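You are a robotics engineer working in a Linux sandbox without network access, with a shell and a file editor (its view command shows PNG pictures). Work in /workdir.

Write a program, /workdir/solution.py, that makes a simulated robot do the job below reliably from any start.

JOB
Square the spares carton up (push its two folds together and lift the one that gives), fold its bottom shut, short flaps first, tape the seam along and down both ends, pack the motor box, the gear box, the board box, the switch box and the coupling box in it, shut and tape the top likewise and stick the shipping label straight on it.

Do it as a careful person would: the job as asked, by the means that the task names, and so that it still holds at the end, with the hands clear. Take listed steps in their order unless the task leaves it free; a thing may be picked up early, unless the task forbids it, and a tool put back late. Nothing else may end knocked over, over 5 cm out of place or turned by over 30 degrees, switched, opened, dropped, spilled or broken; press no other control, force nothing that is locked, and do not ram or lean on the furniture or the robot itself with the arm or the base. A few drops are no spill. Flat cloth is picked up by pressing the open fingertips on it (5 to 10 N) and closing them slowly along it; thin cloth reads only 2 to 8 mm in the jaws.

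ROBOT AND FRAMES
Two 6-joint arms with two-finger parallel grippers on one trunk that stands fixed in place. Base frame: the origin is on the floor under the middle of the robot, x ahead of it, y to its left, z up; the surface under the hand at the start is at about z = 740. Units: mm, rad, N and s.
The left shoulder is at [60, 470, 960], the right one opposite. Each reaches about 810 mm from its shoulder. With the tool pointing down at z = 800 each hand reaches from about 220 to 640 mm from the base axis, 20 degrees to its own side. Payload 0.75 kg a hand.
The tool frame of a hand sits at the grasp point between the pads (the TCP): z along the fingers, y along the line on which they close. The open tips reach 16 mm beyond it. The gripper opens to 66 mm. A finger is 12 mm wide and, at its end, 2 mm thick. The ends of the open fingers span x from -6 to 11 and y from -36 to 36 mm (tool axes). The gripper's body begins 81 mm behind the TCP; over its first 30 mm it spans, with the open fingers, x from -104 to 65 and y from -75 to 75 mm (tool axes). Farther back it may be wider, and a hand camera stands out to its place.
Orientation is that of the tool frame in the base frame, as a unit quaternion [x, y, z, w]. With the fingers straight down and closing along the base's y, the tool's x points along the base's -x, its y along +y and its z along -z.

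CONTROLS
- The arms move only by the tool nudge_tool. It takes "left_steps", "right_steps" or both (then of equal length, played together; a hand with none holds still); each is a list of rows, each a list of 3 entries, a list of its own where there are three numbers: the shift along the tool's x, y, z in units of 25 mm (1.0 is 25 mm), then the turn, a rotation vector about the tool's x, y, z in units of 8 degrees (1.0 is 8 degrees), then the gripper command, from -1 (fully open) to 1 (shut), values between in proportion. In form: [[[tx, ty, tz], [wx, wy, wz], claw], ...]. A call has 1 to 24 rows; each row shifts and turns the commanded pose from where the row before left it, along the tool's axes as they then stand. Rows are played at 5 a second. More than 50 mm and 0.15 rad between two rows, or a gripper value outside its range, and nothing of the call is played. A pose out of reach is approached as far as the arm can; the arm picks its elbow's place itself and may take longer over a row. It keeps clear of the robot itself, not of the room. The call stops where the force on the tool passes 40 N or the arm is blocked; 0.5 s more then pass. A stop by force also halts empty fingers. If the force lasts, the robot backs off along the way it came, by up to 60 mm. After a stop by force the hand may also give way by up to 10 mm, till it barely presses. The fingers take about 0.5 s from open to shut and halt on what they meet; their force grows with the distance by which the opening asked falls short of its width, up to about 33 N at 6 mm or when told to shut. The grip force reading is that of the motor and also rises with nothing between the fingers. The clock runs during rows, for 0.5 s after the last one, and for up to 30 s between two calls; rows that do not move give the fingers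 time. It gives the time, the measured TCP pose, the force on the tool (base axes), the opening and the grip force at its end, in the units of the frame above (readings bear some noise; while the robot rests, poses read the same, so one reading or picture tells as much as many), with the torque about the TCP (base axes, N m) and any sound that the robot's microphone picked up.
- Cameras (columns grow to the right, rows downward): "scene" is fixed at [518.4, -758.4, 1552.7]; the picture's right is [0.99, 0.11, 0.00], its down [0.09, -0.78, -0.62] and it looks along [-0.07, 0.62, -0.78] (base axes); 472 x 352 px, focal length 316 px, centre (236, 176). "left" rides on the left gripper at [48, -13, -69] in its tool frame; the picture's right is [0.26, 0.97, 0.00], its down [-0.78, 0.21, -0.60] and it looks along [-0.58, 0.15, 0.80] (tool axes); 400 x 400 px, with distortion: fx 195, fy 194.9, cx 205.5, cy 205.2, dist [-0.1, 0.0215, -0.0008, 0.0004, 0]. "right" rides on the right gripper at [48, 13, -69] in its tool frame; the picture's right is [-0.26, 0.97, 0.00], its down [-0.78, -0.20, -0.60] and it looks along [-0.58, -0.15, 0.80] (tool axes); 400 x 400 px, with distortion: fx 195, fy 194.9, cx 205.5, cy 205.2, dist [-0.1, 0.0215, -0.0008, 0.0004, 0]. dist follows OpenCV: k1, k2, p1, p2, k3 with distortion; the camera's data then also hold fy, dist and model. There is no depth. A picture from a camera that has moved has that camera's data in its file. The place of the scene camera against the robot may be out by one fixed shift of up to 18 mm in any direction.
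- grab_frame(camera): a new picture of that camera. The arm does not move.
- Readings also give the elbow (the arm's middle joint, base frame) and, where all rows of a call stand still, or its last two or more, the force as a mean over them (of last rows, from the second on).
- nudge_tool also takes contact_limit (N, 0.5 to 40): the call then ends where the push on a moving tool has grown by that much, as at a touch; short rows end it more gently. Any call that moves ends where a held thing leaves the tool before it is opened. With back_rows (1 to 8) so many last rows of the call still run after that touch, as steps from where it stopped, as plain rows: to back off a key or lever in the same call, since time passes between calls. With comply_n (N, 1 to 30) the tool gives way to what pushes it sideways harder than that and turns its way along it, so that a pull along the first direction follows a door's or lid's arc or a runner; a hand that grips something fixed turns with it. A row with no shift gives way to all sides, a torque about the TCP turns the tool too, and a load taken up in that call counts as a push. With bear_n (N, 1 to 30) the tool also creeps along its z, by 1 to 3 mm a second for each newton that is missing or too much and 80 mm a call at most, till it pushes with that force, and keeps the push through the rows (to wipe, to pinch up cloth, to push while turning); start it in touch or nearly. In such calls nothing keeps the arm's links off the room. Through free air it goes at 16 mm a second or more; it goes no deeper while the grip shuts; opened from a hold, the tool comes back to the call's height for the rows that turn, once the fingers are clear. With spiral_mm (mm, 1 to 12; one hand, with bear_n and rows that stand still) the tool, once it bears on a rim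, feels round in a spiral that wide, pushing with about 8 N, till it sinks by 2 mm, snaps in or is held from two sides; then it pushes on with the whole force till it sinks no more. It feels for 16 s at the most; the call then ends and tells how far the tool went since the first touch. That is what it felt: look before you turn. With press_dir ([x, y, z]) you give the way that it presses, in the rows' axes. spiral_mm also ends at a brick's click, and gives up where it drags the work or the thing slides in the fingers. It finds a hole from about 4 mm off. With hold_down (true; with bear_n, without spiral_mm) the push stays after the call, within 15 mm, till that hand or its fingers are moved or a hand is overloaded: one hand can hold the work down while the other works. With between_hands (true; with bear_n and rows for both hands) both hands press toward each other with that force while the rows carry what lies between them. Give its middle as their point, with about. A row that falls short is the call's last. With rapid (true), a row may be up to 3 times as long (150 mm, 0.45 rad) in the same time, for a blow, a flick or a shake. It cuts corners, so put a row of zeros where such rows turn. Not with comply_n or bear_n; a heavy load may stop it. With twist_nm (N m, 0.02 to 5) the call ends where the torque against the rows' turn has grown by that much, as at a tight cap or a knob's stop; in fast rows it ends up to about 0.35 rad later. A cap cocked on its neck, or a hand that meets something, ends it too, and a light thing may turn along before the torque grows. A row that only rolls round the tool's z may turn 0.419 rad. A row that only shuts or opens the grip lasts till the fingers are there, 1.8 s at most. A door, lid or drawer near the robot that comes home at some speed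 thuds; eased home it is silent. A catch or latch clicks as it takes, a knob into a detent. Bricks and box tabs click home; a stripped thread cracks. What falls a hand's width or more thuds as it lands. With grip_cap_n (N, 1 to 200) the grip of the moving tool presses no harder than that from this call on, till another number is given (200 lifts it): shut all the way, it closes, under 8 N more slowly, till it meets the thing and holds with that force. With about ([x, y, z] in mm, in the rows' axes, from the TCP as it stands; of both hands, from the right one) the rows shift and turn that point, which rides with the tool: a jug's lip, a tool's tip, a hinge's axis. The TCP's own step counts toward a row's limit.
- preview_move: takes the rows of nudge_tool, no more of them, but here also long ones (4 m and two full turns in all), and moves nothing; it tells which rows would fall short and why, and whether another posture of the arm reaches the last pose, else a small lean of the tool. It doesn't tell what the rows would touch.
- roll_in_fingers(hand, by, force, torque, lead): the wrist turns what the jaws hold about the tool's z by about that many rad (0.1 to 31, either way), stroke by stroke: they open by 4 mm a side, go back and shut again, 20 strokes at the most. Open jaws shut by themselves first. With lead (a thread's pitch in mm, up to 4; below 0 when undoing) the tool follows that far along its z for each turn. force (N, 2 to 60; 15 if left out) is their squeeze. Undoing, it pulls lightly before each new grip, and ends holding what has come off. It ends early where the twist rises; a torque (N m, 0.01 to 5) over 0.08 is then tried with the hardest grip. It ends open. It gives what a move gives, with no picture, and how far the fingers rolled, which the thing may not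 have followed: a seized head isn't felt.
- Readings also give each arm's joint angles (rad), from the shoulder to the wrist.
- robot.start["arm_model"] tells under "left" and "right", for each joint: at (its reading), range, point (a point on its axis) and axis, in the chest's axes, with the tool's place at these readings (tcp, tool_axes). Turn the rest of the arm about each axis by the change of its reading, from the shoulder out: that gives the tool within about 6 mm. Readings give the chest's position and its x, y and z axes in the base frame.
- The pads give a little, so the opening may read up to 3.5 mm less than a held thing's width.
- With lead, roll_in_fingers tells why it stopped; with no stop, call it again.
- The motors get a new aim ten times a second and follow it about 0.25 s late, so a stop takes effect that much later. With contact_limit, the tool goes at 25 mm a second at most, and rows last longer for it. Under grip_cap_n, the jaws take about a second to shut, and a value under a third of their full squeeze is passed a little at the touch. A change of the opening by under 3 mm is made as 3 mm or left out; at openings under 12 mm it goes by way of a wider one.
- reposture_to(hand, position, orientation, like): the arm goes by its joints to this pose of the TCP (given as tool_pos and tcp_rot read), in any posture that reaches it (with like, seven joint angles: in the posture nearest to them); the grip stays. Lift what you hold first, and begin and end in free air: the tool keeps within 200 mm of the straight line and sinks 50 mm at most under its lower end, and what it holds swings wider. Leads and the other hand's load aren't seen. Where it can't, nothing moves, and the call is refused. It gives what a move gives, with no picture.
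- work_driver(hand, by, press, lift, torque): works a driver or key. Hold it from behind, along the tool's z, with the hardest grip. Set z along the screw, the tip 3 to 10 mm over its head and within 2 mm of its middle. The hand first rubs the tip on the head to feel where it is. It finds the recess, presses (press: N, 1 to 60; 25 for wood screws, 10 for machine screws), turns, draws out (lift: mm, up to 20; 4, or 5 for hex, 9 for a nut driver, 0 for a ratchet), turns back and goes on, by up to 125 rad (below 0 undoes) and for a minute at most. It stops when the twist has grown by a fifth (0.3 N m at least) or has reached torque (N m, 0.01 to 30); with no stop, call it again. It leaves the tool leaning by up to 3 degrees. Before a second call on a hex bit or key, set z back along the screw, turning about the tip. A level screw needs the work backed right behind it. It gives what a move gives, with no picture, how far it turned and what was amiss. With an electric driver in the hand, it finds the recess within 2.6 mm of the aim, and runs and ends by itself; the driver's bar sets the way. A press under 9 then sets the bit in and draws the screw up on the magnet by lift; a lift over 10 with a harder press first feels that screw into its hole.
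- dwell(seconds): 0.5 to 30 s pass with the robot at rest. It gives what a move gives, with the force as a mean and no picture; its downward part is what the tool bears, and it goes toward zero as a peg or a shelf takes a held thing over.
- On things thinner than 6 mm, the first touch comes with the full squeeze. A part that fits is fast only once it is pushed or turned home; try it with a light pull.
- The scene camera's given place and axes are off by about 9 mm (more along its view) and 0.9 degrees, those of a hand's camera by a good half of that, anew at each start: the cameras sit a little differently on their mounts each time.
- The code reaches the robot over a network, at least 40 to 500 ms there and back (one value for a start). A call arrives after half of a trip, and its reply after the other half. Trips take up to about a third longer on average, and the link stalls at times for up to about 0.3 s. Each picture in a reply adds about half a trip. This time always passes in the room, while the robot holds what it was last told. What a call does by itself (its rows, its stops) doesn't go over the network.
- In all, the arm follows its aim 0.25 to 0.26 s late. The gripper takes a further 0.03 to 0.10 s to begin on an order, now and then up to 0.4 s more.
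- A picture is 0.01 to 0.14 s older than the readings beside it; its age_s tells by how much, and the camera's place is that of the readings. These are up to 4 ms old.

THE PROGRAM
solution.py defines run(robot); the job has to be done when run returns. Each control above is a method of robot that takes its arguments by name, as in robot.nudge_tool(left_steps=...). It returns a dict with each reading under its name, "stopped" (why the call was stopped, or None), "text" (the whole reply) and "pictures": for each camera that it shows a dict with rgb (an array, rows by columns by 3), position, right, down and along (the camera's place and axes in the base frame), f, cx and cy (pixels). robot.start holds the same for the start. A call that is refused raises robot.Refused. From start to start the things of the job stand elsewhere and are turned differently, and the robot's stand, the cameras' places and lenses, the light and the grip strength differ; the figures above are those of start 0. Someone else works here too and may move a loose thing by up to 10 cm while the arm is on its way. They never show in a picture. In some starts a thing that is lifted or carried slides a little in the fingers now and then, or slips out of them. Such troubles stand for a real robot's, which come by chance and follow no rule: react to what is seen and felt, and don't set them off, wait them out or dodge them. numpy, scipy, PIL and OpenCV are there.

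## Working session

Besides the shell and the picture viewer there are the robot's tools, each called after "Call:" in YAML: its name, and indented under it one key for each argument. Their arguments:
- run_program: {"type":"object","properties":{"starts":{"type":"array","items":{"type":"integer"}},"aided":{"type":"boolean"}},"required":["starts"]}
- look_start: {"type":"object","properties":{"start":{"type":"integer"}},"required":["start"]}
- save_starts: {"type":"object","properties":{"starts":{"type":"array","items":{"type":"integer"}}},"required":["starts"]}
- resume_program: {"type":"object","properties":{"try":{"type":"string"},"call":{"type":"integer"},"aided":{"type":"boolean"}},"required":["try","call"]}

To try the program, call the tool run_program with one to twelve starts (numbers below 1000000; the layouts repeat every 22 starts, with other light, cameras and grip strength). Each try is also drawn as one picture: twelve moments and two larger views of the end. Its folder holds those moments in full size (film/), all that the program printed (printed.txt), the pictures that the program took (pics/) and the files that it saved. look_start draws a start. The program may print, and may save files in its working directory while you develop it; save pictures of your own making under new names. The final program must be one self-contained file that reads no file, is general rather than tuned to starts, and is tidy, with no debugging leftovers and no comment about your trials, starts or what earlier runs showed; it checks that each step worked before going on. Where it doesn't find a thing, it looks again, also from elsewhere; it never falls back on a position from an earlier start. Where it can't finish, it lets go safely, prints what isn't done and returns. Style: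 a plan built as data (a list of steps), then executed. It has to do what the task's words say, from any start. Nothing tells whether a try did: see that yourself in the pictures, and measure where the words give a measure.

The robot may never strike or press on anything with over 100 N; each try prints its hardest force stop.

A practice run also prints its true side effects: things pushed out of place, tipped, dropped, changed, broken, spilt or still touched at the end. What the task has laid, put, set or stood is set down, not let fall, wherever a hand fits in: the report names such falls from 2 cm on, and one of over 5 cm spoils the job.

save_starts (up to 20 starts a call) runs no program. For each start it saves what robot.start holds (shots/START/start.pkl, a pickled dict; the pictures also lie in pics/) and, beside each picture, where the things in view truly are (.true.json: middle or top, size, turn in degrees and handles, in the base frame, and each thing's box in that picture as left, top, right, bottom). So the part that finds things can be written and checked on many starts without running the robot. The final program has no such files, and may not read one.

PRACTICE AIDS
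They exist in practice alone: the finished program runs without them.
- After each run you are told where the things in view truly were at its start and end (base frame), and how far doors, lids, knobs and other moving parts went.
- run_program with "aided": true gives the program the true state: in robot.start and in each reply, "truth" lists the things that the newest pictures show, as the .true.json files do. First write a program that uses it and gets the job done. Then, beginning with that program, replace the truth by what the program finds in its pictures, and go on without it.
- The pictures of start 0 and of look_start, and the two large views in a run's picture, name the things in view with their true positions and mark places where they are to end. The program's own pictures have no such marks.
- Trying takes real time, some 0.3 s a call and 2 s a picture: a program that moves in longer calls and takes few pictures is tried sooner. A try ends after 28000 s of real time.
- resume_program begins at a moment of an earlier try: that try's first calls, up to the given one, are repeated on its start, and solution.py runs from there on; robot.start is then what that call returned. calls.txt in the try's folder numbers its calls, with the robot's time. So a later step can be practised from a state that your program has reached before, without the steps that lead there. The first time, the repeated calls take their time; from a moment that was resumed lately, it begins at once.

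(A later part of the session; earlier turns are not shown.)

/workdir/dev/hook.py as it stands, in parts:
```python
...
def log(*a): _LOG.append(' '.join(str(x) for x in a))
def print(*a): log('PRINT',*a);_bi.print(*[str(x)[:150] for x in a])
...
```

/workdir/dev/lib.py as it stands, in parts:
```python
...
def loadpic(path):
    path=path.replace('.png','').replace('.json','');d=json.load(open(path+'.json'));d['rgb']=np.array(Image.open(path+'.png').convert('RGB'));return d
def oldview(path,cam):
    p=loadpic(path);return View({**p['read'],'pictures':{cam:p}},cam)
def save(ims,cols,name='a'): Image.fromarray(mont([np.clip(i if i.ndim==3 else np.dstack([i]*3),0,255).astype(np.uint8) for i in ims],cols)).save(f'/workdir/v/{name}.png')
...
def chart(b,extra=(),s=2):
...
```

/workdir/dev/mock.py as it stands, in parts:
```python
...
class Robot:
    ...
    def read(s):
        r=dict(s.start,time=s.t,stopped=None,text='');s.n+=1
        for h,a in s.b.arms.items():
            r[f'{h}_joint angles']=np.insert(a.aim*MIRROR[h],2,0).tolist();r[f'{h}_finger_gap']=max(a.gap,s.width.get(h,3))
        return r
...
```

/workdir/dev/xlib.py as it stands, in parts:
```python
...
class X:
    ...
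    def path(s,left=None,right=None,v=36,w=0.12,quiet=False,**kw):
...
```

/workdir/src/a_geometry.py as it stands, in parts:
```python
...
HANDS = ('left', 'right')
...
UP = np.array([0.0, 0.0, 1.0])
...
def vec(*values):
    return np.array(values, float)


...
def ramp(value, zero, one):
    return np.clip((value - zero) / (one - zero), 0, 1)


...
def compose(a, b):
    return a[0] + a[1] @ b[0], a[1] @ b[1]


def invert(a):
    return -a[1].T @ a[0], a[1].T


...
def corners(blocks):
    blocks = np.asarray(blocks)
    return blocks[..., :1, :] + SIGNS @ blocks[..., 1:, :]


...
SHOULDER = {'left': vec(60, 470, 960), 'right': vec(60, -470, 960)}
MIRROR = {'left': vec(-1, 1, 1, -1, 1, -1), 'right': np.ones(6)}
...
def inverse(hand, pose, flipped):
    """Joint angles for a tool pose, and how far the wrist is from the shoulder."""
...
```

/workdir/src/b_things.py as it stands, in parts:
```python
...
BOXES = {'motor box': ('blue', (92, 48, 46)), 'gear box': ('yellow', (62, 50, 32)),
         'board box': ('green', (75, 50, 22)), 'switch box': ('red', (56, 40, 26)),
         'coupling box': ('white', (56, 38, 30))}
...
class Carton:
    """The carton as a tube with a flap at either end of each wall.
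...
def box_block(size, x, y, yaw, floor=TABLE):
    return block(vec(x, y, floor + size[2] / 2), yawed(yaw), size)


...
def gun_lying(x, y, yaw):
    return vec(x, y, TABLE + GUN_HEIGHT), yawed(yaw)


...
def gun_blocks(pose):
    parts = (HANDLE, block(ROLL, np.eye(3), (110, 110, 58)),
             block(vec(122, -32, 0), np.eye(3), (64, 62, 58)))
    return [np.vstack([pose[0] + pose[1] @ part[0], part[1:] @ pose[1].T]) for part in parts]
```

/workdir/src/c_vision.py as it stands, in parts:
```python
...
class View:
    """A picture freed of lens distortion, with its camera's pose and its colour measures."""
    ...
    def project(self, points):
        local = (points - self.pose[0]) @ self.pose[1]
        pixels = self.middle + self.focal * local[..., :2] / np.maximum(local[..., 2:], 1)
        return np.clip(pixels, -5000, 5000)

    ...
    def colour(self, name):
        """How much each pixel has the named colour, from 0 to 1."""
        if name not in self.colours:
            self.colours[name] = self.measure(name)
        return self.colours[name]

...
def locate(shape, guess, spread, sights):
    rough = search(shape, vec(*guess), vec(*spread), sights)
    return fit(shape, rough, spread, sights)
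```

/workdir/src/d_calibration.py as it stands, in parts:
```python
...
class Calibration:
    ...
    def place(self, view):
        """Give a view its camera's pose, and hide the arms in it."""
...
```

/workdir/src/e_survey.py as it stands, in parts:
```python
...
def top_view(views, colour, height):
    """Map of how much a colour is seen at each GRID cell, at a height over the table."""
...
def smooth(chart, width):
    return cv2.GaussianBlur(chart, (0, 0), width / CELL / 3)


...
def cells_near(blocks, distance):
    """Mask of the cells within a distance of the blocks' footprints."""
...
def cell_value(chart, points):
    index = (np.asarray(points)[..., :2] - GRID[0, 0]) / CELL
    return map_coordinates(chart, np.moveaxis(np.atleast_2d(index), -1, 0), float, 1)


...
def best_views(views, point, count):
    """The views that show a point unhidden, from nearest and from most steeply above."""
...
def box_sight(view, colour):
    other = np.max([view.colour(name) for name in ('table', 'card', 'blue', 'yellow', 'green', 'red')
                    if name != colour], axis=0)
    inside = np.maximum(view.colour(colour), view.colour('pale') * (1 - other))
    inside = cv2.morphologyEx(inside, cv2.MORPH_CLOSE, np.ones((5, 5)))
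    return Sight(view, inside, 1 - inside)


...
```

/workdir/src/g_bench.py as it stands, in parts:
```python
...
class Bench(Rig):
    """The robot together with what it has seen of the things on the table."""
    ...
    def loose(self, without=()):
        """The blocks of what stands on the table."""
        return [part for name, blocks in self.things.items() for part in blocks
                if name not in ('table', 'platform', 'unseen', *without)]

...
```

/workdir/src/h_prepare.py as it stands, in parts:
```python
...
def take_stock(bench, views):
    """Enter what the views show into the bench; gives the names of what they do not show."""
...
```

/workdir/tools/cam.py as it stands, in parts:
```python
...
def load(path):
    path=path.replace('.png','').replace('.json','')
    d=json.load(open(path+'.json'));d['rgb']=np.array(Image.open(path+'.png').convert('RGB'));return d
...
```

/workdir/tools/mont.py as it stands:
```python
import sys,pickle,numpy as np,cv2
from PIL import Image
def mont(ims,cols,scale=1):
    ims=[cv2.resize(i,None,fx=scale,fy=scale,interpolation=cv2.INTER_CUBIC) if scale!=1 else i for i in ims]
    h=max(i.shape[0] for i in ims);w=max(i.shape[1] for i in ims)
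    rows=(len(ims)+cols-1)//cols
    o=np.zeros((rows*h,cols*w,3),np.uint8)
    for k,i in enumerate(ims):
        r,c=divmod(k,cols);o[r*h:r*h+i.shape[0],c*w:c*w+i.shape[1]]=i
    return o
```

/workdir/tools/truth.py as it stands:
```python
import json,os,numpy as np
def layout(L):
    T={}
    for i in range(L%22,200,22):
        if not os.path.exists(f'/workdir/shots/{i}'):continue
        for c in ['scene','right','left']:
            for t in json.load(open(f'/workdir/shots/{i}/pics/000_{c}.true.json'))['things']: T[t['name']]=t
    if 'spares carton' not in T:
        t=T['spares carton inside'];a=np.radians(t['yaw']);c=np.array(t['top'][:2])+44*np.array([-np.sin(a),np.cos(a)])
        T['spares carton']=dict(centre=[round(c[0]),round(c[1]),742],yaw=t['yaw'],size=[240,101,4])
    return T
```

View /workdir/runs/064_start2/film.png

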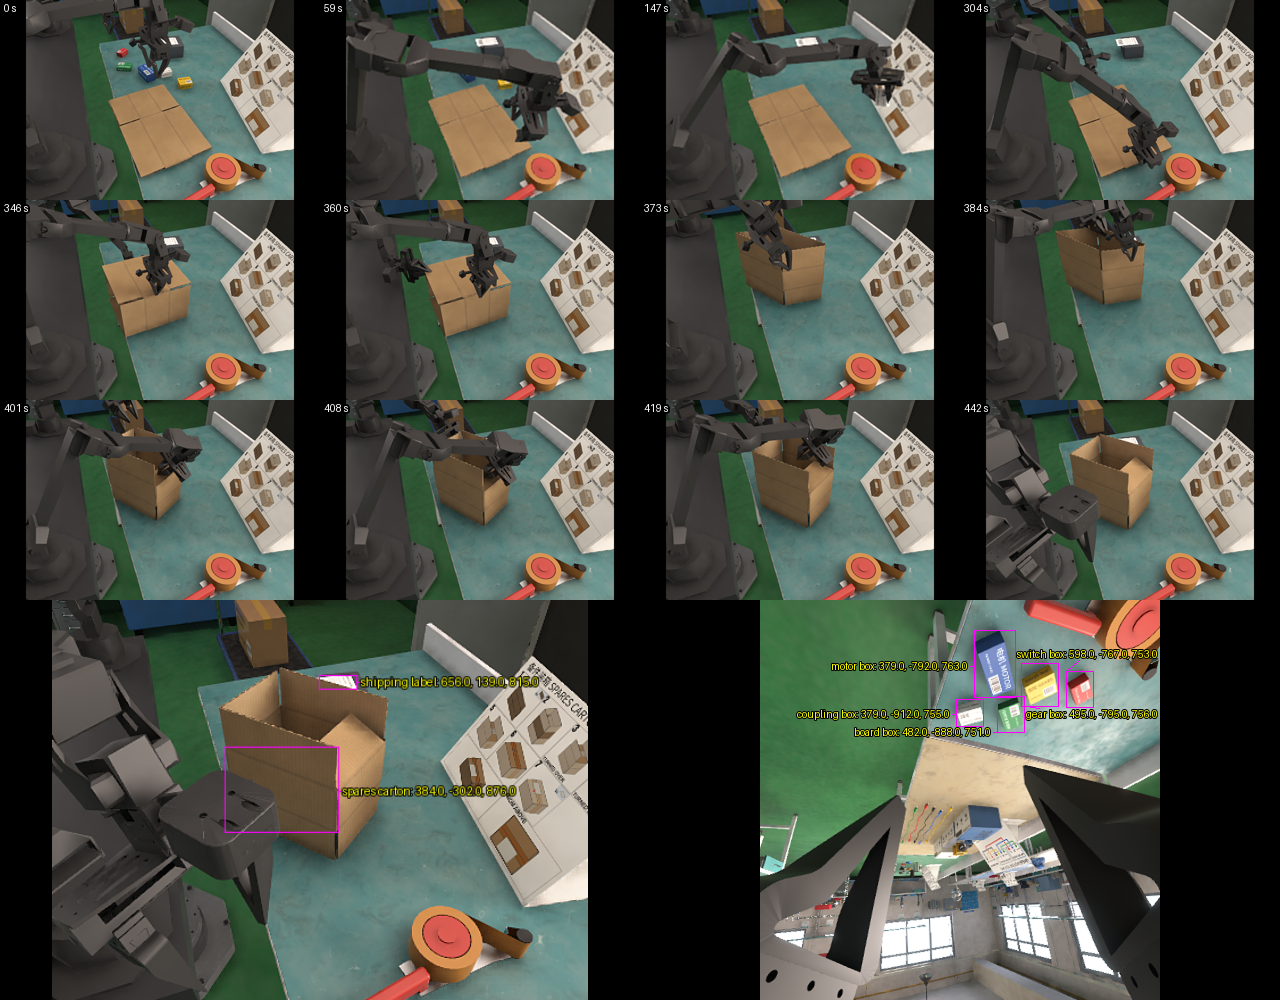

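```bash
cd /workdir; for s in 0 15; do dev/p 064_start$s 200 | grep -A9 '== square' ; done; dev/p 064_start0 200 | grep -B4 -A1 'not get round'; dev/p 064_start2 200 | grep -B3 -A1 'not get round';  dev/p 064_start5 200 | grep -E 'take_box|set_box|settle' | head -24; sed -n '168,176p' runs/064_start2/calls.txt | cut -c1-200; ls runs/064_start4 runs/064_start4/pics | head -30
```

```text
== square the carton and stand it up () call 143 t290
  #144 see [ 422.5 -252.5  109.6    2. ] -> [ 422.6 -252.4  109.6   -4.4] front [ 422.6 -252.4  742. ] | truth backW 178
  #146 see [ 422.6 -252.4  109.6    2. ] -> [ 422.6 -252.5  109.6   -3.6] front [ 422.6 -252.5  742. ] | truth backW 178; leftW 2
#147 t304 slide_carton:1724 square_carton:1732 | r lag [-4.8  0.   2.4] r1 g65.8 F[  3.    2.6 -10. ]
    snap 148: backW 178; leftW 2
#149 STOP ['slide_carton:1725', 'square_carton:1732', 'erect_carton:1781'] stopped in row 2 (right hand): the force on the tool passed its limit at 41 N (the readings are from after the stop); the com
PRINT trouble in "square the carton and stand it up": stopped in row 2 (right hand): the force on the tool passed its limit at 41 N (the readings are from after the stop); the commanded pose is now th
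#150 t308 back_off:2015 | r lag [ 0.9 -0.6  6. ] r1 g65.8 F[0. 0. 0.]
  #153 see [ 422.6 -252.5  109.6    2. ] -> [ 422.8 -252.4  109.6   -4.5] front [ 422.8 -252.4  742. ] | truth backW 178
  #155 see [ 422.8 -252.4  109.6    2. ] -> [ 422.7 -252.4  109.6   -1.3] front [ 422.7 -252.4  742. ] | truth backW 178; leftW 2
== square the carton and stand it up () call 166 t324
  #167 see [ 350.4 -121.4  110.7    2. ] -> [ 350.3 -121.5  110.7   -2.9] front [ 350.3 -121.5  742. ] | truth  [361, -123, 742] y-69.0 t0
  #169 see [ 350.3 -121.5  110.7    2. ] -> [ 350.3 -121.5  110.7   -2. ] front [ 350.3 -121.5  742. ] | truth  [361, -123, 742] y-69.0 t0; backW 178; leftW 2
#170 t341 slide_carton:1724 square_carton:1732 | r lag [-2.6 -2.   3. ] r1 g65.3 F[  3.7  -1.6 -10. ]
    snap 171:  [361, -123, 742] y-69.0 t0; backW 178; leftW 2
#172 STOP ['slide_carton:1725', 'square_carton:1732', 'erect_carton:1781'] stopped in row 3 (right hand): the force on the tool passed its limit at 40 N (the readings are from after the stop); the com
PRINT trouble in "square the carton and stand it up": stopped in row 3 (right hand): the force on the tool passed its limit at 40 N (the readings are from after the stop); the commanded pose is now th
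#173 t345 back_off:2015 | r lag [2.5 1.8 7. ] r2 g65.7 F[0. 0. 0.]
  #176 see [ 350.3 -121.5  110.7    2. ] -> [ 350.6 -121.3  110.7   -2.6] front [ 350.6 -121.3  742. ] | truth  [362, -123, 742] y-69.0 t0; backW 178
  #178 see [ 350.6 -121.3  110.7    2. ] -> [ 350.6 -121.3  110.7   -3.1] front [ 350.6 -121.3  742. ] | truth  [362, -123, 742] y-69.0 t0; backW 178; leftW 2
== clear the boxes off the work place () call 89 t174
#93 t186 take_box:1503 carry_box:1540 | r lag [-6.5  2.3  0.7] r1 g64.1 F[0. 0. 0.]
#94 t187 settle:1139 take_box:1504 | r lag [ 1.7  1.5 -2.5] r1 g63.8 F[0. 0. 0.]
#95 t189 take_box:1505 carry_box:1540 | r lag [ 8.3 -2.7  0.8] r1 g64.1 F[0. 0. 0.]
PRINT trouble in "clear the boxes off the work place": the fingers did not get round the gear box
#96 t192 back_off:2015 | r lag [ 4.2 -2.5 -4. ] r1 g63.8 F[0. 0. 0.]
#110 t195 take_box:1503 carry_box:1540 | r lag [-3.3 -2.7 -4. ] r1 g65.9 F[0. 0. 0.]
#111 t196 settle:1139 take_box:1504 | r lag [1.2 3.6 2.7] r0 g65.9 F[0. 0. 0.]
#112 t198 take_box:1505 carry_box:1540 | r lag [2.2 5.5 7.5] r1 g65.9 F[0. 0. 0.]
PRINT trouble in "clear the boxes off the work place": the fingers did not get round the board box
#113 t200 back_off:2015 | r lag [-0.9  0.8  0.7] r1 g65.9 F[0. 0. 0.]
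#46 t74 take_box:1503 carry_box:1540 | r lag [-5.8 -0.4 -5.7] r1 g66.1 F[0. 0. 0.]
#47 t75 settle:1139 take_box:1504 | r lag [ 5.2 -3.   0.6] r1 g66.1 F[0. 0. 0.]
#48 t77 take_box:1505 carry_box:1540 | r lag [ 4.8 -3.4  1.6] r1 g66.1 F[0. 0. 0.]
#49 t79 grip:1132 take_box:1508 | r lag [ 4.1 -3.6  1. ] r1 g38.9 F[0. 0. 0.]
#50 t80 take_box:1515 carry_box:1540 | r lag [ 7.1 -2.7  5.6] r1 g38.9 F[0. 0. 0.]
#52 t87 settle:1139 set_box_down:1525 | r lag [3.2 3.7 1.2] r1 g38.9 F[0. 0. 0.]
#53 t88 set_box_down:1526 carry_box:1542 | r lag [2.8 3.  2. ] r0 g38.9 F[0. 0. 0.]
#54 t90 set_box_down:1531 carry_box:1542 | r lag [3.2 3.3 3.3] r0 g38.9 F[0. 0. 0.]
#55 t91 grip:1132 set_box_down:1532 | r lag [3.6 3.2 3.3] r0 g53.8 F[0. 0. 0.]
#56 t92 set_box_down:1535 carry_box:1542 | r lag [3.7 2.5 1.9] r0 g53.8 F[0. 0. 0.]
#57 t93 set_box_down:1536 carry_box:1542 | r lag [4.3 2.1 4. ] r1 g53.8 F[0. 0. 0.]
#61 t102 take_box:1503 carry_box:1540 | r lag [-5.8  2.4 -3.8] r1 g65.9 F[0. 0. 0.]
#62 t103 settle:1139 take_box:1504 | r lag [ 6.4 -3.4  2.5] r1 g65.9 F[0. 0. 0.]
#63 t104 take_box:1505 carry_box:1540 | r lag [ 6.  -4.5 -0.8] r1 g65.9 F[0. 0. 0.]
#64 t106 grip:1132 take_box:1508 | r lag [ 6.2 -4.4 -1.3] r0 g49.3 F[0. 0. 0.]
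#65 t108 take_box:1515 carry_box:1540 | r lag [ 5.9 -7.4 -1.4] r0 g49.1 F[0. 0. 0.]
#68 t116 settle:1139 set_box_down:1525 | r lag [5.3 2.5 3.1] r1 g49.1 F[0. 0. 0.]
#69 t117 set_box_down:1526 carry_box:1542 | r lag [5.8 3.7 1.7] r0 g49.1 F[0. 0. 0.]
#70 t119 set_box_down:1531 carry_box:1542 | r lag [5.5 4.1 4.8] r0 g49.1 F[0. 0. 0.]
#71 t121 grip:1132 set_box_down:1532 | r lag [5.5 4.1 4.8] r0 g62.3 F[0. 0. 0.]
#72 t122 set_box_down:1535 carry_box:1542 | r lag [6.4 3.1 9.6] r1 g62.3 F[0. 0. 0.]
#73 t123 set_box_down:1536 carry_box:1542 | r lag [8.5 1.8 9.7] r1 g62.3 F[0. 0. 0.]
#77 t134 take_box:1503 carry_box:1540 | r lag [-4.   1.4 -5.5] r1 g66.1 F[0. 0. 0.]
#78 t135 settle:1139 take_box:1504 | r lag [ 4.1 -2.8  4.4] r1 g66.1 F[0. 0. 0.]
168 301.2 s nudge_tool
169 301.3 s grab_frame
170 302.4 s nudge_tool
171 302.5 s grab_frame
172 303.5 s nudge_tool
173 303.6 s grab_frame
174 307.4 s nudge_tool
175 309.7 s nudge_tool
176 310.6 s reposture_to
runs/064_start4:
calls.txt
film
film.png
log.txt
pics
printed.txt
solution.py
state0032.pkl
state0095.pkl

runs/064_start4/pics:
000_left.json
000_left.png
000_right.json
000_right.png
000_scene.json
000_scene.png
006_scene.json
006_scene.png
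008_left.json
008_left.png
011_left.json
011_left.png
013_left.json
013_left.png
018_left.json
018_left.png
020_left.json
020_left.png
```

```bash
cd /workdir; cat src/c_vision.py; sed -n 1,60p src/d_calibration.py
```

```text
# ------------------------------------------------------------------ vision

class View:
    """A picture freed of lens distortion, with its camera's pose and its colour measures."""

    def __init__(self, reply, camera):
        picture, self.camera = reply['pictures'][camera], camera
        self.joints = {hand: joints(reply, hand) for hand in HANDS}
        self.gaps = {hand: reply[f'{hand}_finger_gap'] for hand in HANDS}
        rgb = picture['rgb'].astype(np.float32)
        self.focal, self.middle = picture['f'], vec(picture['cx'], picture['cy']) - 0.5
        self.hidden = np.zeros(rgb.shape[:2], np.uint8)
        if picture.get('dist') is not None:
            lens = np.array([[self.focal, 0, self.middle[0]], [0, picture['fy'], self.middle[1]],
                             [0, 0, 1]])
            self.middle = vec(240, 240)
            ideal = np.array([[self.focal, 0, 240], [0, self.focal, 240], [0, 0, 1.0]])
            maps = cv2.initUndistortRectifyMap(lens, vec(*picture['dist']), None, ideal,
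                                               (480, 480), cv2.CV_32FC1)
            rgb = cv2.remap(rgb, *maps, cv2.INTER_LINEAR)
            self.hidden = cv2.remap(self.hidden, *maps, cv2.INTER_LINEAR, borderValue=255)
        axes = np.column_stack([picture['right'], picture['down'], picture['along']])
        self.pose = vec(*picture['position']), Rotation.from_matrix(axes).as_matrix()
        self.rgb, self.border, self.colours = rgb, self.hidden.copy(), {}
        red, green, blue = np.moveaxis(cv2.GaussianBlur(rgb, (0, 0), 0.6) + 6, 2, 0)
        self.red, self.blue, self.light = np.log(red / green), np.log(blue / green), green

    def project(self, points):
        local = (points - self.pose[0]) @ self.pose[1]
        pixels = self.middle + self.focal * local[..., :2] / np.maximum(local[..., 2:], 1)
        return np.clip(pixels, -5000, 5000)

    def sample(self, image, pixels, outside=0.0):
        return map_coordinates(image, [pixels[..., 1], pixels[..., 0]], float, 1, cval=outside)

    def stencil(self, pieces):
        """The window that convex pieces, given by their corners, show in, and their mask in it."""
        pixels = self.project(np.vstack(pieces))
        size = self.hidden.shape[::-1]
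        low = np.clip(pixels.min(0), 0, np.subtract(size, 1)).astype(int)
        high = np.clip(pixels.max(0) + 2, low + 1, size).astype(int)
        mask = np.zeros((high - low)[::-1], np.uint8)
        pixels, first = np.rint((pixels - low) * 16).astype(np.int32), 0
        for piece in pieces:
            cv2.fillConvexPoly(mask, cv2.convexHull(pixels[first:first + len(piece)]), 1, shift=4)
            first += len(piece)
        return np.s_[low[1]:high[1], low[0]:high[0]], mask

    def draw(self, pieces):
        picture = np.zeros_like(self.hidden)
        window, mask = self.stencil(pieces)
        picture[window] = mask
        return picture

    def hide_balls(self, balls, margin):
        depths = (balls[:, :3] - self.pose[0]) @ self.pose[1][:, 2]
        for pixel, depth, radius in zip(self.project(balls[:, :3]), depths, balls[:, 3] + margin):
            if depth > radius:
                size = radius * np.hypot(self.focal, norm(pixel - self.middle)) / depth
                cv2.circle(self.hidden, (int(pixel[0]), int(pixel[1])), int(size + 1), 255, -1)

    def hide_pieces(self, pieces, margin):
        self.hidden |= 255 * cv2.dilate(self.draw(pieces), np.ones((2 * margin + 1,) * 2))

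    def colour(self, name):
        """How much each pixel has the named colour, from 0 to 1."""
        if name not in self.colours:
            self.colours[name] = self.measure(name)
        return self.colours[name]

    def measure(self, name):
        red, blue = self.red, self.blue
        if name == 'brown':
            return ramp(red - blue, 0.14, 0.3) * ramp(red, -0.02, 0.08) * ramp(blue, -0.04, -0.14)
        if name == 'card':
            return self.colour('brown') * ramp(red - blue, 1.0, 0.85)
        if name == 'tape':
            return ramp(red - blue, 0.75, 0.9) * ramp(red, 0.2, 0.3) * ramp(blue, -0.3, -0.4)
        if name == 'yellow':
            return ramp(blue, -0.15, -0.3) * ramp(red, -0.12, -0.04) * ramp(red + blue / 3, 0.07, 0)
        if name == 'red':
            return ramp(red, 0.16, 0.32) * ramp(red + 2 * blue, -0.05, 0.1)
        teal = (red < -0.18) & (np.abs(blue - 0.02) < 0.14) & (self.hidden == 0)
        tint, level = (np.median(blue[teal]), np.median(self.light[teal])) if teal.any() else (0, 150)
        if name == 'table':
            return ramp(red, -0.08, -0.17) * ramp(np.abs(blue - tint), 0.15, 0.08)
        if name == 'blue':
            return ramp(blue - tint, 0.08, 0.17) * ramp(blue - red, 0.2, 0.35)
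        if name == 'green':
            return ramp(blue - tint, -0.07, -0.15) * ramp(red, -0.1, -0.2)
        if name == 'dark':
            return ramp(self.light / level, 0.75, 0.55) * ramp(np.hypot(red, blue), 0.35, 0.25)
        plain = ramp(np.hypot(red, blue), 0.22, 0.12)
        if name == 'pale':
            return plain * ramp(self.light / level, 0.4, 0.55)
        return plain * ramp(self.light / level, 0.85, 1.1)


@dataclass
class Sight:
    """A view with the evidence, pixel by pixel, for a thing and for its surroundings."""
    view: View
    inside: np.ndarray
    outside: np.ndarray

    @classmethod
    def of(cls, view, colour):
        inside = view.colour(colour)
        return cls(view, inside, 1 - inside)

    def __post_init__(self):
        self.evidence = ((self.inside - self.outside) * (self.view.hidden == 0)).astype(np.float32)

    def cover(self, pieces):
        """Pixels of the thing that the pieces cover, less those of its surroundings."""
        window, mask = self.view.stencil(pieces)
        return float((self.evidence[window] * mask).sum())

    def outline(self, pieces):
        """Points on the silhouette, as weights of the pieces' corners, and their normals."""
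        view, first, weights, normals = self.view, 0, [], []
        pixels = view.project(np.vstack(pieces))
        for piece in pieces:
            flat = pixels[first:first + len(piece)].astype(np.float32)
            hull = cv2.convexHull(flat, returnPoints=False)[:, 0] + first
            first += len(piece)
            for i, j in zip(hull, np.roll(hull, -1)):
                edge = pixels[j] - pixels[i]
                count = int(min(norm(edge) / 3 + 0.5, 150))
                if count:
                    rows = np.zeros((count, len(pixels)))
                    rows[:, j] = (np.arange(count) + 0.5) / count
                    rows[:, i] = 1 - rows[:, j]
                    weights.append(rows)
                    normals.append(np.tile(unit([edge[1], -edge[0]]), (count, 1)))
        if not weights:
            return np.zeros((0, len(pixels))), np.zeros((0, 2))
        weights, normals = np.vstack(weights), np.vstack(normals)
        points = weights @ pixels
        free = view.sample(view.draw(pieces), points + 2 * normals, 1) < 0.1
        for step in (-3, 3):
            free &= view.sample(view.hidden, points + step * normals, 1) == 0
        return weights[free], normals[free]

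    def trace(self, pieces, reach):
        """Outline points with the picture's edge within reach pixels, and the count of all."""
        view = self.view
        weights, normals = self.outline(pieces)
        points = weights @ view.project(np.vstack(pieces))
        steps = np.arange(-reach - 3, reach + 3.1, 0.5)
        lines = points[:, None] + steps[:, None] * normals[:, None]
        seen = view.sample(view.hidden, lines, 1) == 0
        inside, outside = (uniform_filter1d(view.sample(image, lines) * seen, 5)
                           for image in (self.inside, self.outside))
        merit = np.minimum(inside[:, 2:-10], outside[:, 10:-2])
        merit = np.minimum(merit, 0.8) + 0.2 * (inside[:, 4:-8] + outside[:, 8:-4])
        best = (merit - 0.3 * np.abs(steps[6:-6]) / reach).argmax(1)
        found = merit[np.arange(len(best)), best] > 0.7
        points = (points + steps[6 + best][:, None] * normals)[found]
        weights, normals, total = weights[found], normals[found], len(found)
        lines = points[:, None] + np.arange(-3, 3.1, 0.5)[:, None] * normals[:, None]
        colours = np.stack([view.sample(view.rgb[..., c], lines) for c in range(3)], -1)
        colours -= 0.85 * colours.mean(-1, keepdims=True)
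        inner, outer = colours[:, :2].mean(1), colours[:, -2:].mean(1)
        contrast = (inner - outer) / (((inner - outer) ** 2).sum(1, keepdims=True) + 1)
        share = np.einsum('nsc,nc->ns', colours[:, 2:-2] - outer[:, None], contrast)
        offsets = np.clip(share, 0, 1).sum(1) * 0.5 - 2.25
        return weights, normals, (points * normals).sum(1) + offsets, total


@dataclass
class Match:
    """Fitted values, with their information matrix and the outline points that agree."""
    values: np.ndarray
    information: np.ndarray
    agreeing: int
    total: int

    def good(self, share, count):
        return self.agreeing >= max(count, share * self.total)


def search(shape, guess, spread, sights, rounds=12, crowd=48):
    """Values near guess at which shape(values) covers most of the thing and least else."""
    random = np.random.default_rng(0)
    mean, scatter = np.zeros(len(guess)), np.eye(len(guess))
    for _ in range(rounds):
        tries = random.multivariate_normal(mean, scatter, crowd)
        shapes = [shape(guess + z * spread) for z in tries]
        merit = [sum(sight.cover(pieces) for sight in sights) - 2 * z @ z
                 for pieces, z in zip(shapes, tries)]
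        best = tries[np.argsort(merit)[-crowd // 6:]]
        scatter = 0.3 * scatter + 0.7 * (best - mean).T @ (best - mean) / len(best)
        mean = best.mean(0)
    return guess + mean * spread


def fit(shape, guess, spread, sights, reaches=(8, 4, 3, 2)):
    """Move the silhouette of shape(values) onto the edges in the pictures."""
    guess, spread = vec(*guess), vec(*spread)
    z = np.zeros(len(guess))
    for reach in reaches:
        traces = [sight.trace(shape(guess + z * spread), reach) for sight in sights]

        def errors(at):
            points = np.vstack(shape(guess + at * spread))
            return np.concatenate([(weights @ sight.view.project(points) * normals).sum(1) - aims
                                   for sight, (weights, normals, aims, _) in zip(sights, traces)])

        for scale in (reach, reach / 2, reach / 4, reach / 5):
            error = errors(z)
            slope = np.column_stack([(errors(z + dz) - error) * 1e3
                                     for dz in np.eye(len(z)) / 1e3])
            trusted = slope.T / (1 + (error / scale) ** 2)
            z = z - np.linalg.solve(trusted @ slope + np.eye(len(z)), trusted @ error + z)
    return Match(guess + z * spread, trusted @ slope / np.outer(spread, spread),
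                 int((np.abs(errors(z)) < 1.2).sum()), sum(trace[3] for trace in traces))


def locate(shape, guess, spread, sights):
    rough = search(shape, vec(*guess), vec(*spread), sights)
    return fit(shape, rough, spread, sights)


# ------------------------------------------------------------- calibration

JOINT_DOUBT = np.radians([1.2, 0.6, 0.6, 3.5, 2.0, 2.0])
MOUNT_DOUBT = vec(4, 4, 10, 0.008, 0.008, 0.008)
SCENE_DOUBT = vec(12, 12, 25, 0.014, 0.014, 0.014)
FLAT_OPENING = 2.0


def fingers(gap):
    """Each finger's tapered end as eight corners in the tool frame."""
    s = FINGER_SHAPE
    ends = ((TIP, s[0:2], s[2:4]), (-48, s[4:6], s[6:8]))
    return [np.array([(x, side * (gap / 2 + y), z) for z, xs, ys in ends for x in xs for y in ys])
            for side in (-1, 1)]


def nudged(pose, change):
    """A pose shifted and turned in its own axes by six numbers."""
    return compose(pose, (change[:3], spin(change[3:])))


def flat_carton(values):
    return corners(Carton.lying(*values, FLAT_OPENING).blocks())


def find_camera(sight, pieces, spread, reaches):
    """The camera's pose from the outline of a thing whose place is taken as known."""
    start = sight.view.pose

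    def shape(change):
        shift, axes = compose(start, invert(nudged(start, change)))
        return [shift + piece @ axes.T for piece in pieces]

    match = fit(shape, np.zeros(6), spread, [sight], reaches)
    return nudged(start, match.values), match


def pose_gauge(pose, match, slop):
    """Function that gives a pose's weighted distance from a measured one."""
    scatter = np.linalg.inv(match.information + np.diag(vec(1, 1, 1, 1e5, 1e5, 1e5) / 1e6))
    weights = np.linalg.cholesky(np.linalg.inv(scatter + np.diag(slop ** 2))).T
    back = invert(pose)

    def gauge(other):
        shift, axes = compose(back, other)
        return weights @ np.r_[shift, cv2.Rodrigues(axes)[0][:, 0]]
    return gauge


class Calibration:
    """The errors of the joint readings and of the cameras' places."""

    def __init__(self, start):
        told = {name: View(start, name).pose for name in start['pictures']}
        self.told = {hand: compose(invert(forward(hand, joints(start, hand))), told[hand])
                     for hand in HANDS}
        self.told['scene'] = told['scene']
        self.adopt(np.zeros(30))
```

```bash
cd /workdir; sed -n 60,133p src/d_calibration.py; python - <<'E'
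import json;d=json.load(open('runs/064_start4/pics/008_left.json'));print(list(d))
E
cat >> dev/lib.py <<'E'
def rundir(r): return sorted(glob.glob(f'/workdir/runs/{r}*'))[-1] if not os.path.isdir(f'/workdir/runs/{r}') else f'/workdir/runs/{r}'
def restore(b,state):
    st=dict(state);b.truth=st.pop('truth',None)
    b.calibration.__dict__.update(st.pop('calibration'))
    for h,a in st.pop('arms').items(): b.arms[h].__dict__.update(a)
    c=st.pop('carton');b.carton=c and Carton(**c);b.__dict__.update(st);return b
def loadstate(r,call=10**9):
    "bench as it was at the last step's end up to that call"
    d=rundir(r);f=[x for x in sorted(glob.glob(d+'/state*.pkl')) if int(x[-8:-4])<=call][-1]
    class R: start=pickle.load(open('/workdir/shots/0/start.pkl','rb'))
    return restore(Bench(R),pickle.load(open(f,'rb')))
def runviews(r,b,lo=0,hi=10**9):
    fs=[f for f in sorted(glob.glob(rundir(r)+'/pics/*.json')) if 'true' not in f and lo<=int(os.path.basename(f).split('_')[0])<=hi]
    out=[]
    for f in fs:
        v=b.calibration.place(oldview(f,f[:-5].split('_')[-1]));v.n=int(os.path.basename(f).split('_')[0]);out.append(v)
    return out
E
cat > /tmp/t11.py <<'E'
import sys;sys.path.insert(0,'/workdir/dev')
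from lib import *
from truth import layout
ims=[]
for st in (4,16):
    r=f'064_start{st}';b=loadstate(r);V=runviews(r,b,33,44);print([(v.n,v.camera) for v in V])
    t=layout(st)['coupling box'];c=vec(*t['centre']);print(take_stock(b,V))
    for v in best_views(V,c+UP*15,2):
        p=v.project(c).astype(int);s=box_sight(v,'white');cr=np.s_[p[1]-40:p[1]+40,p[0]-40:p[0]+40]
        ims+=[cv2.resize(x[cr].astype(np.float32),(200,200),interpolation=cv2.INTER_NEAREST) for x in (v.rgb,v.colour('white')*255,s.inside*255,v.hidden)]
        m=locate(lambda q:[corners(box_block(BOXES['coupling box'][1],*q))],np.r_[c[:2],0],(9,9,60),[s]);print(m.values,m.agreeing,m.total,t['yaw'],c)
    ch=smooth(top_view(V,'white',24),40);print(cell_value(ch,[c]),cell_value(smooth(top_view(V,'table',15),25),[c]),cell_value(smooth(top_view(V,'table',0),200),[c]),b.things['leaflet'] and b.things['leaflet'][0],b.label)
save(ims,4)
E
python /tmp/t11.py
```

```text
        self.adopt(np.zeros(30))

    def adopt(self, z):
        self.z = z
        self.offset = {hand: z[6 * i:6 * i + 6] * JOINT_DOUBT for i, hand in enumerate(HANDS)}
        self.mount = {hand: nudged(self.told[hand], z[12 + 6 * i:18 + 6 * i] * MOUNT_DOUBT)
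                      for i, hand in enumerate(HANDS)}
        self.scene = nudged(self.told['scene'], z[24:30] * SCENE_DOUBT)

    def camera(self, view):
        """The true pose of the camera that took a view."""
        if view.camera == 'scene':
            return self.scene
        hand = view.camera
        return compose(forward(hand, view.joints[hand] + self.offset[hand]), self.mount[hand])

    def place(self, view):
        """Give a view its camera's pose, and hide the arms in it."""
        view.pose, view.hidden, view.colours = self.camera(view), view.border.copy(), {}
        doubt = 1 if self.z.any() else 3
        for hand in HANDS:
            q, gap = view.joints[hand] + self.offset[hand], view.gaps[hand]
            if hand == view.camera:
                position, axes = forward(hand, q)
                pieces = [np.vstack([finger, finger[4:] - UP * 14]) for finger in fingers(gap)]
                view.hide_pieces([position + piece @ axes.T for piece in pieces], 5 * doubt)
            else:
                view.hide_balls(arm_balls(hand, q, hand_balls(hand, gap)), 5 * doubt)
        return view

    def finger_gauge(self, hand, views):
        """The hand camera's mount, from the fingers: they alone are colourless in every view."""
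        chroma = np.max([np.linalg.norm(np.diff(view.rgb), axis=2) for view in views], axis=0)
        merged = copy.copy(views[0])
        merged.rgb = np.dstack([np.minimum(chroma, 90), 0 * chroma, 0 * chroma])
        merged.pose, merged.hidden = self.told[hand], merged.border
        beyond = ramp(chroma, 14, 28)
        pose, match = find_camera(Sight(merged, 1 - beyond, beyond), fingers(merged.gaps[hand]),
                                  MOUNT_DOUBT, (28, 14, 7, 4, 2))
        if not match.good(0.3, 60):
            raise Failed(f'the {hand} camera does not see its fingers')
        return pose_gauge(pose, match, vec(0.3, 0.3, 0.3, 0.004, 0.004, 0.004))

    def solve(self, views, flat):
        """Fit all errors to views of the flat carton; gives the carton's x, y and yaw."""
        mounts = {hand: self.finger_gauge(hand, [view for view in views if view.camera == hand])
                  for hand in HANDS}
        for reaches in ((36, 18, 9, 4, 3), (10, 5, 3, 2), (4, 2)):
            gauges = []
            for view in views:
                view.pose = self.camera(view)
                pose, match = find_camera(Sight.of(view, 'card'), flat_carton(flat),
                                          vec(25, 25, 25, 0.08, 0.08, 0.08), reaches)
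                slop = vec(1, 1, 1, 0.002, 0.002, 0.002) * (0.1 if view.camera == 'scene' else 1)
                if match.good(0.4, 40):
                    gauges.append((view, pose_gauge(pose, match, slop)))
            assumed = vec(*flat[:2], 0), yawed(flat[2])

            def errors(z):
                self.adopt(z[:30])
                x, y, yaw = flat + z[30:]
                back = compose(assumed, invert((vec(x, y, 0), yawed(yaw))))
                seen = [gauge(compose(back, self.camera(view))) for view, gauge in gauges]
                seen += [mounts[hand](self.mount[hand]) for hand in HANDS]
                return np.concatenate([e / (1 + e @ e / 30) ** 0.25 for e in seen]
                                      + [z[:30], z[30:] / 30])

            z = least_squares(errors, np.r_[self.z, 0, 0, 0], method='lm', xtol=1e-3, ftol=1e-4).x
            self.adopt(z[:30])
            flat = flat + z[30:]
        used = [view.camera for view, _ in gauges]
        if min(used.count(hand) for hand in HANDS) < 3 or 'scene' not in used:
            raise Failed('too few clear views of the flat carton')
        return flat
['position', 'right', 'down', 'along', 'f', 'cx', 'cy', 'fy', 'dist', 'model', 'age_s']Traceback (most recent call last):
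  File "/tmp/t11.py", line 6, in <module>
    r=f'064_start{st}';b=loadstate(r);V=runviews(r,b,33,44);print([(v.n,v.camera) for v in V])
                                        ~~~~~~~~^^^^^^^^^^^
  File "/workdir/dev/lib.py", line 41, in runviews
    v=b.calibration.place(oldview(f,f[:-5].split('_')[-1]));v.n=int(os.path.basename(f).split('_')[0]);out.append(v)
                          ~~~~~~~^^^^^^^^^^^^^^^^^^^^^^^^^
  File "/workdir/dev/lib.py", line 11, in oldview
    p=loadpic(path);return View({**p['read'],'pictures':{cam:p}},cam)
                                   ~^^^^^^^^
KeyError: 'read'
```

View /workdir/v/a.png

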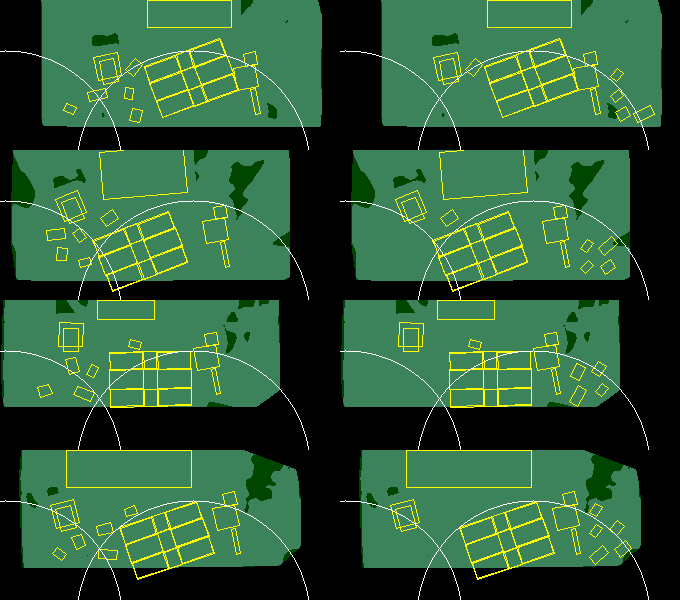

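```bash
cd /workdir; python - <<'E'
s=open('dev/lib.py').read()
s=s.replace("""        v=b.calibration.place(oldview(f,f[:-5].split('_')[-1]));v.n=int(os.path.basename(f).split('_')[0]);out.append(v)""",
"""        n=int(os.path.basename(f).split('_')[0]);cam=f[:-5].split('_')[-1];p=loadpic(f)
        if n in RD: rd=RD[n]
        else:
            rd={f'{h}_finger_gap':66 for h in HANDS}
            for h in HANDS:
                q=vec(np.sign(SHOULDER[h][1])*.25,-.45,1.9,0,1.2,0)
                if h==cam: q=inverse(h,compose((vec(*p['position']),np.column_stack([p['right'],p['down'],p['along']])),invert(b.calibration.told[h])),False)[0]
                rd[f'{h}_joint angles']=np.insert(q*MIRROR[h],2,0)
        v=b.calibration.place(View({**rd,'pictures':{cam:p}},cam));v.n=n;out.append(v)""")
s=s.replace("    out=[]\n    for f in fs:","    out=[];RD=readings(r)\n    for f in fs:")
s+='''def readings(r):
    f=rundir(r)+'/readings.pkl';return pickle.load(open(f,'rb')) if os.path.exists(f) else {}
'''
open('dev/lib.py','w').write(s)
E
python /tmp/t11.py
```

```text
[(34, 'right'), (37, 'right'), (39, 'scene'), (40, 'scene'), (42, 'right')]
['feeder', 'board box', 'switch box', 'coupling box']
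[524.1 -33.2 -38.5] 18 20 -32.0 [521. -26. 755.]
[524.1 -33.  -38.4] 18 20 -32.0 [521. -26. 755.]
[0.8] [0.] [0.6] [[  725. -1085.   875.]
 [  170.     0.     0.]
 [   -0.   115.     0.]
 [    0.     0.   135.]] [680.8 159.3 -22.3]
[(35, 'right'), (37, 'right'), (40, 'scene'), (41, 'scene'), (43, 'right')]
['coupling box']
[544.2  39.7 -23.2] 22 22 -25.0 [540.  42. 755.]
[544.2  39.8 -23.3] 22 22 -25.0 [540.  42. 755.]
[0.8] [0.] [0.6] [[  750. -1055.   875.]
 [  145.     0.     0.]
 [   -0.   145.     0.]
 [    0.     0.   135.]] [700.  146.   -0.3]
```

View /workdir/v/a.png

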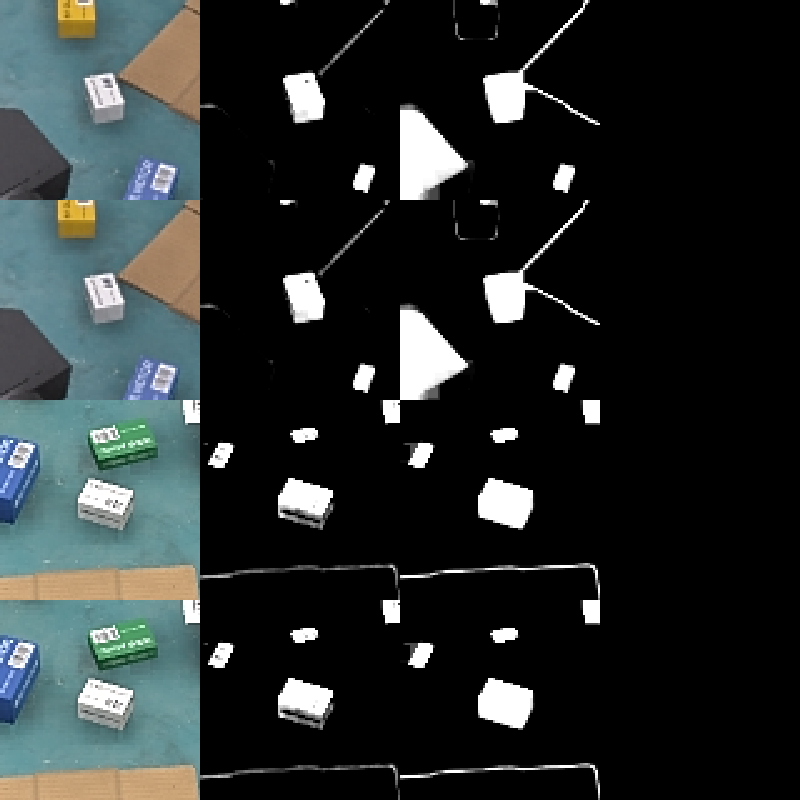

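```bash
cd /workdir; cat > /tmp/t11.py <<'E'
import sys;sys.path.insert(0,'/workdir/dev')
from lib import *
from truth import layout
ims=[]
for st in (4,16):
    r=f'064_start{st}';b=loadstate(r);t=[int(l.split(' t')[-1]) for l in open(rundir(r)+'/log.txt') if '== find' in l][0];V=runviews(r,b,t,t+15);print([(v.n,v.camera) for v in V])
    print(take_stock(b,V),layout(st).get('leaflet'))
    bare=top_view(V,'table',0);w=top_view(V,'white',0)
    allowed = (b.depth > 0) & ~cells_near(b.loose(['coupling box']), 3)& ~cells_near(gun_blocks(gun_lying(*b.gun)), 30)
    ch = smooth(top_view(V, 'white', 24) * allowed, 40)*ramp(smooth(top_view(V, 'table', 15), 25), 0.7, 0.1)*ramp(smooth(bare, 200), 0, 0.35)
    ims+=[chart(b,s=1),(np.dstack([w,bare,ch])*255)[::-1,::-1][:,40:]]
save(ims,2)
E
python /tmp/t11.py
```

```text
[(48, 'left'), (51, 'left'), (55, 'right'), (57, 'right'), (61, 'left')]
['coupling box'] None
[(52, 'left'), (56, 'right'), (58, 'right'), (62, 'left'), (64, 'left'), (66, 'scene')]
['coupling box'] None
```

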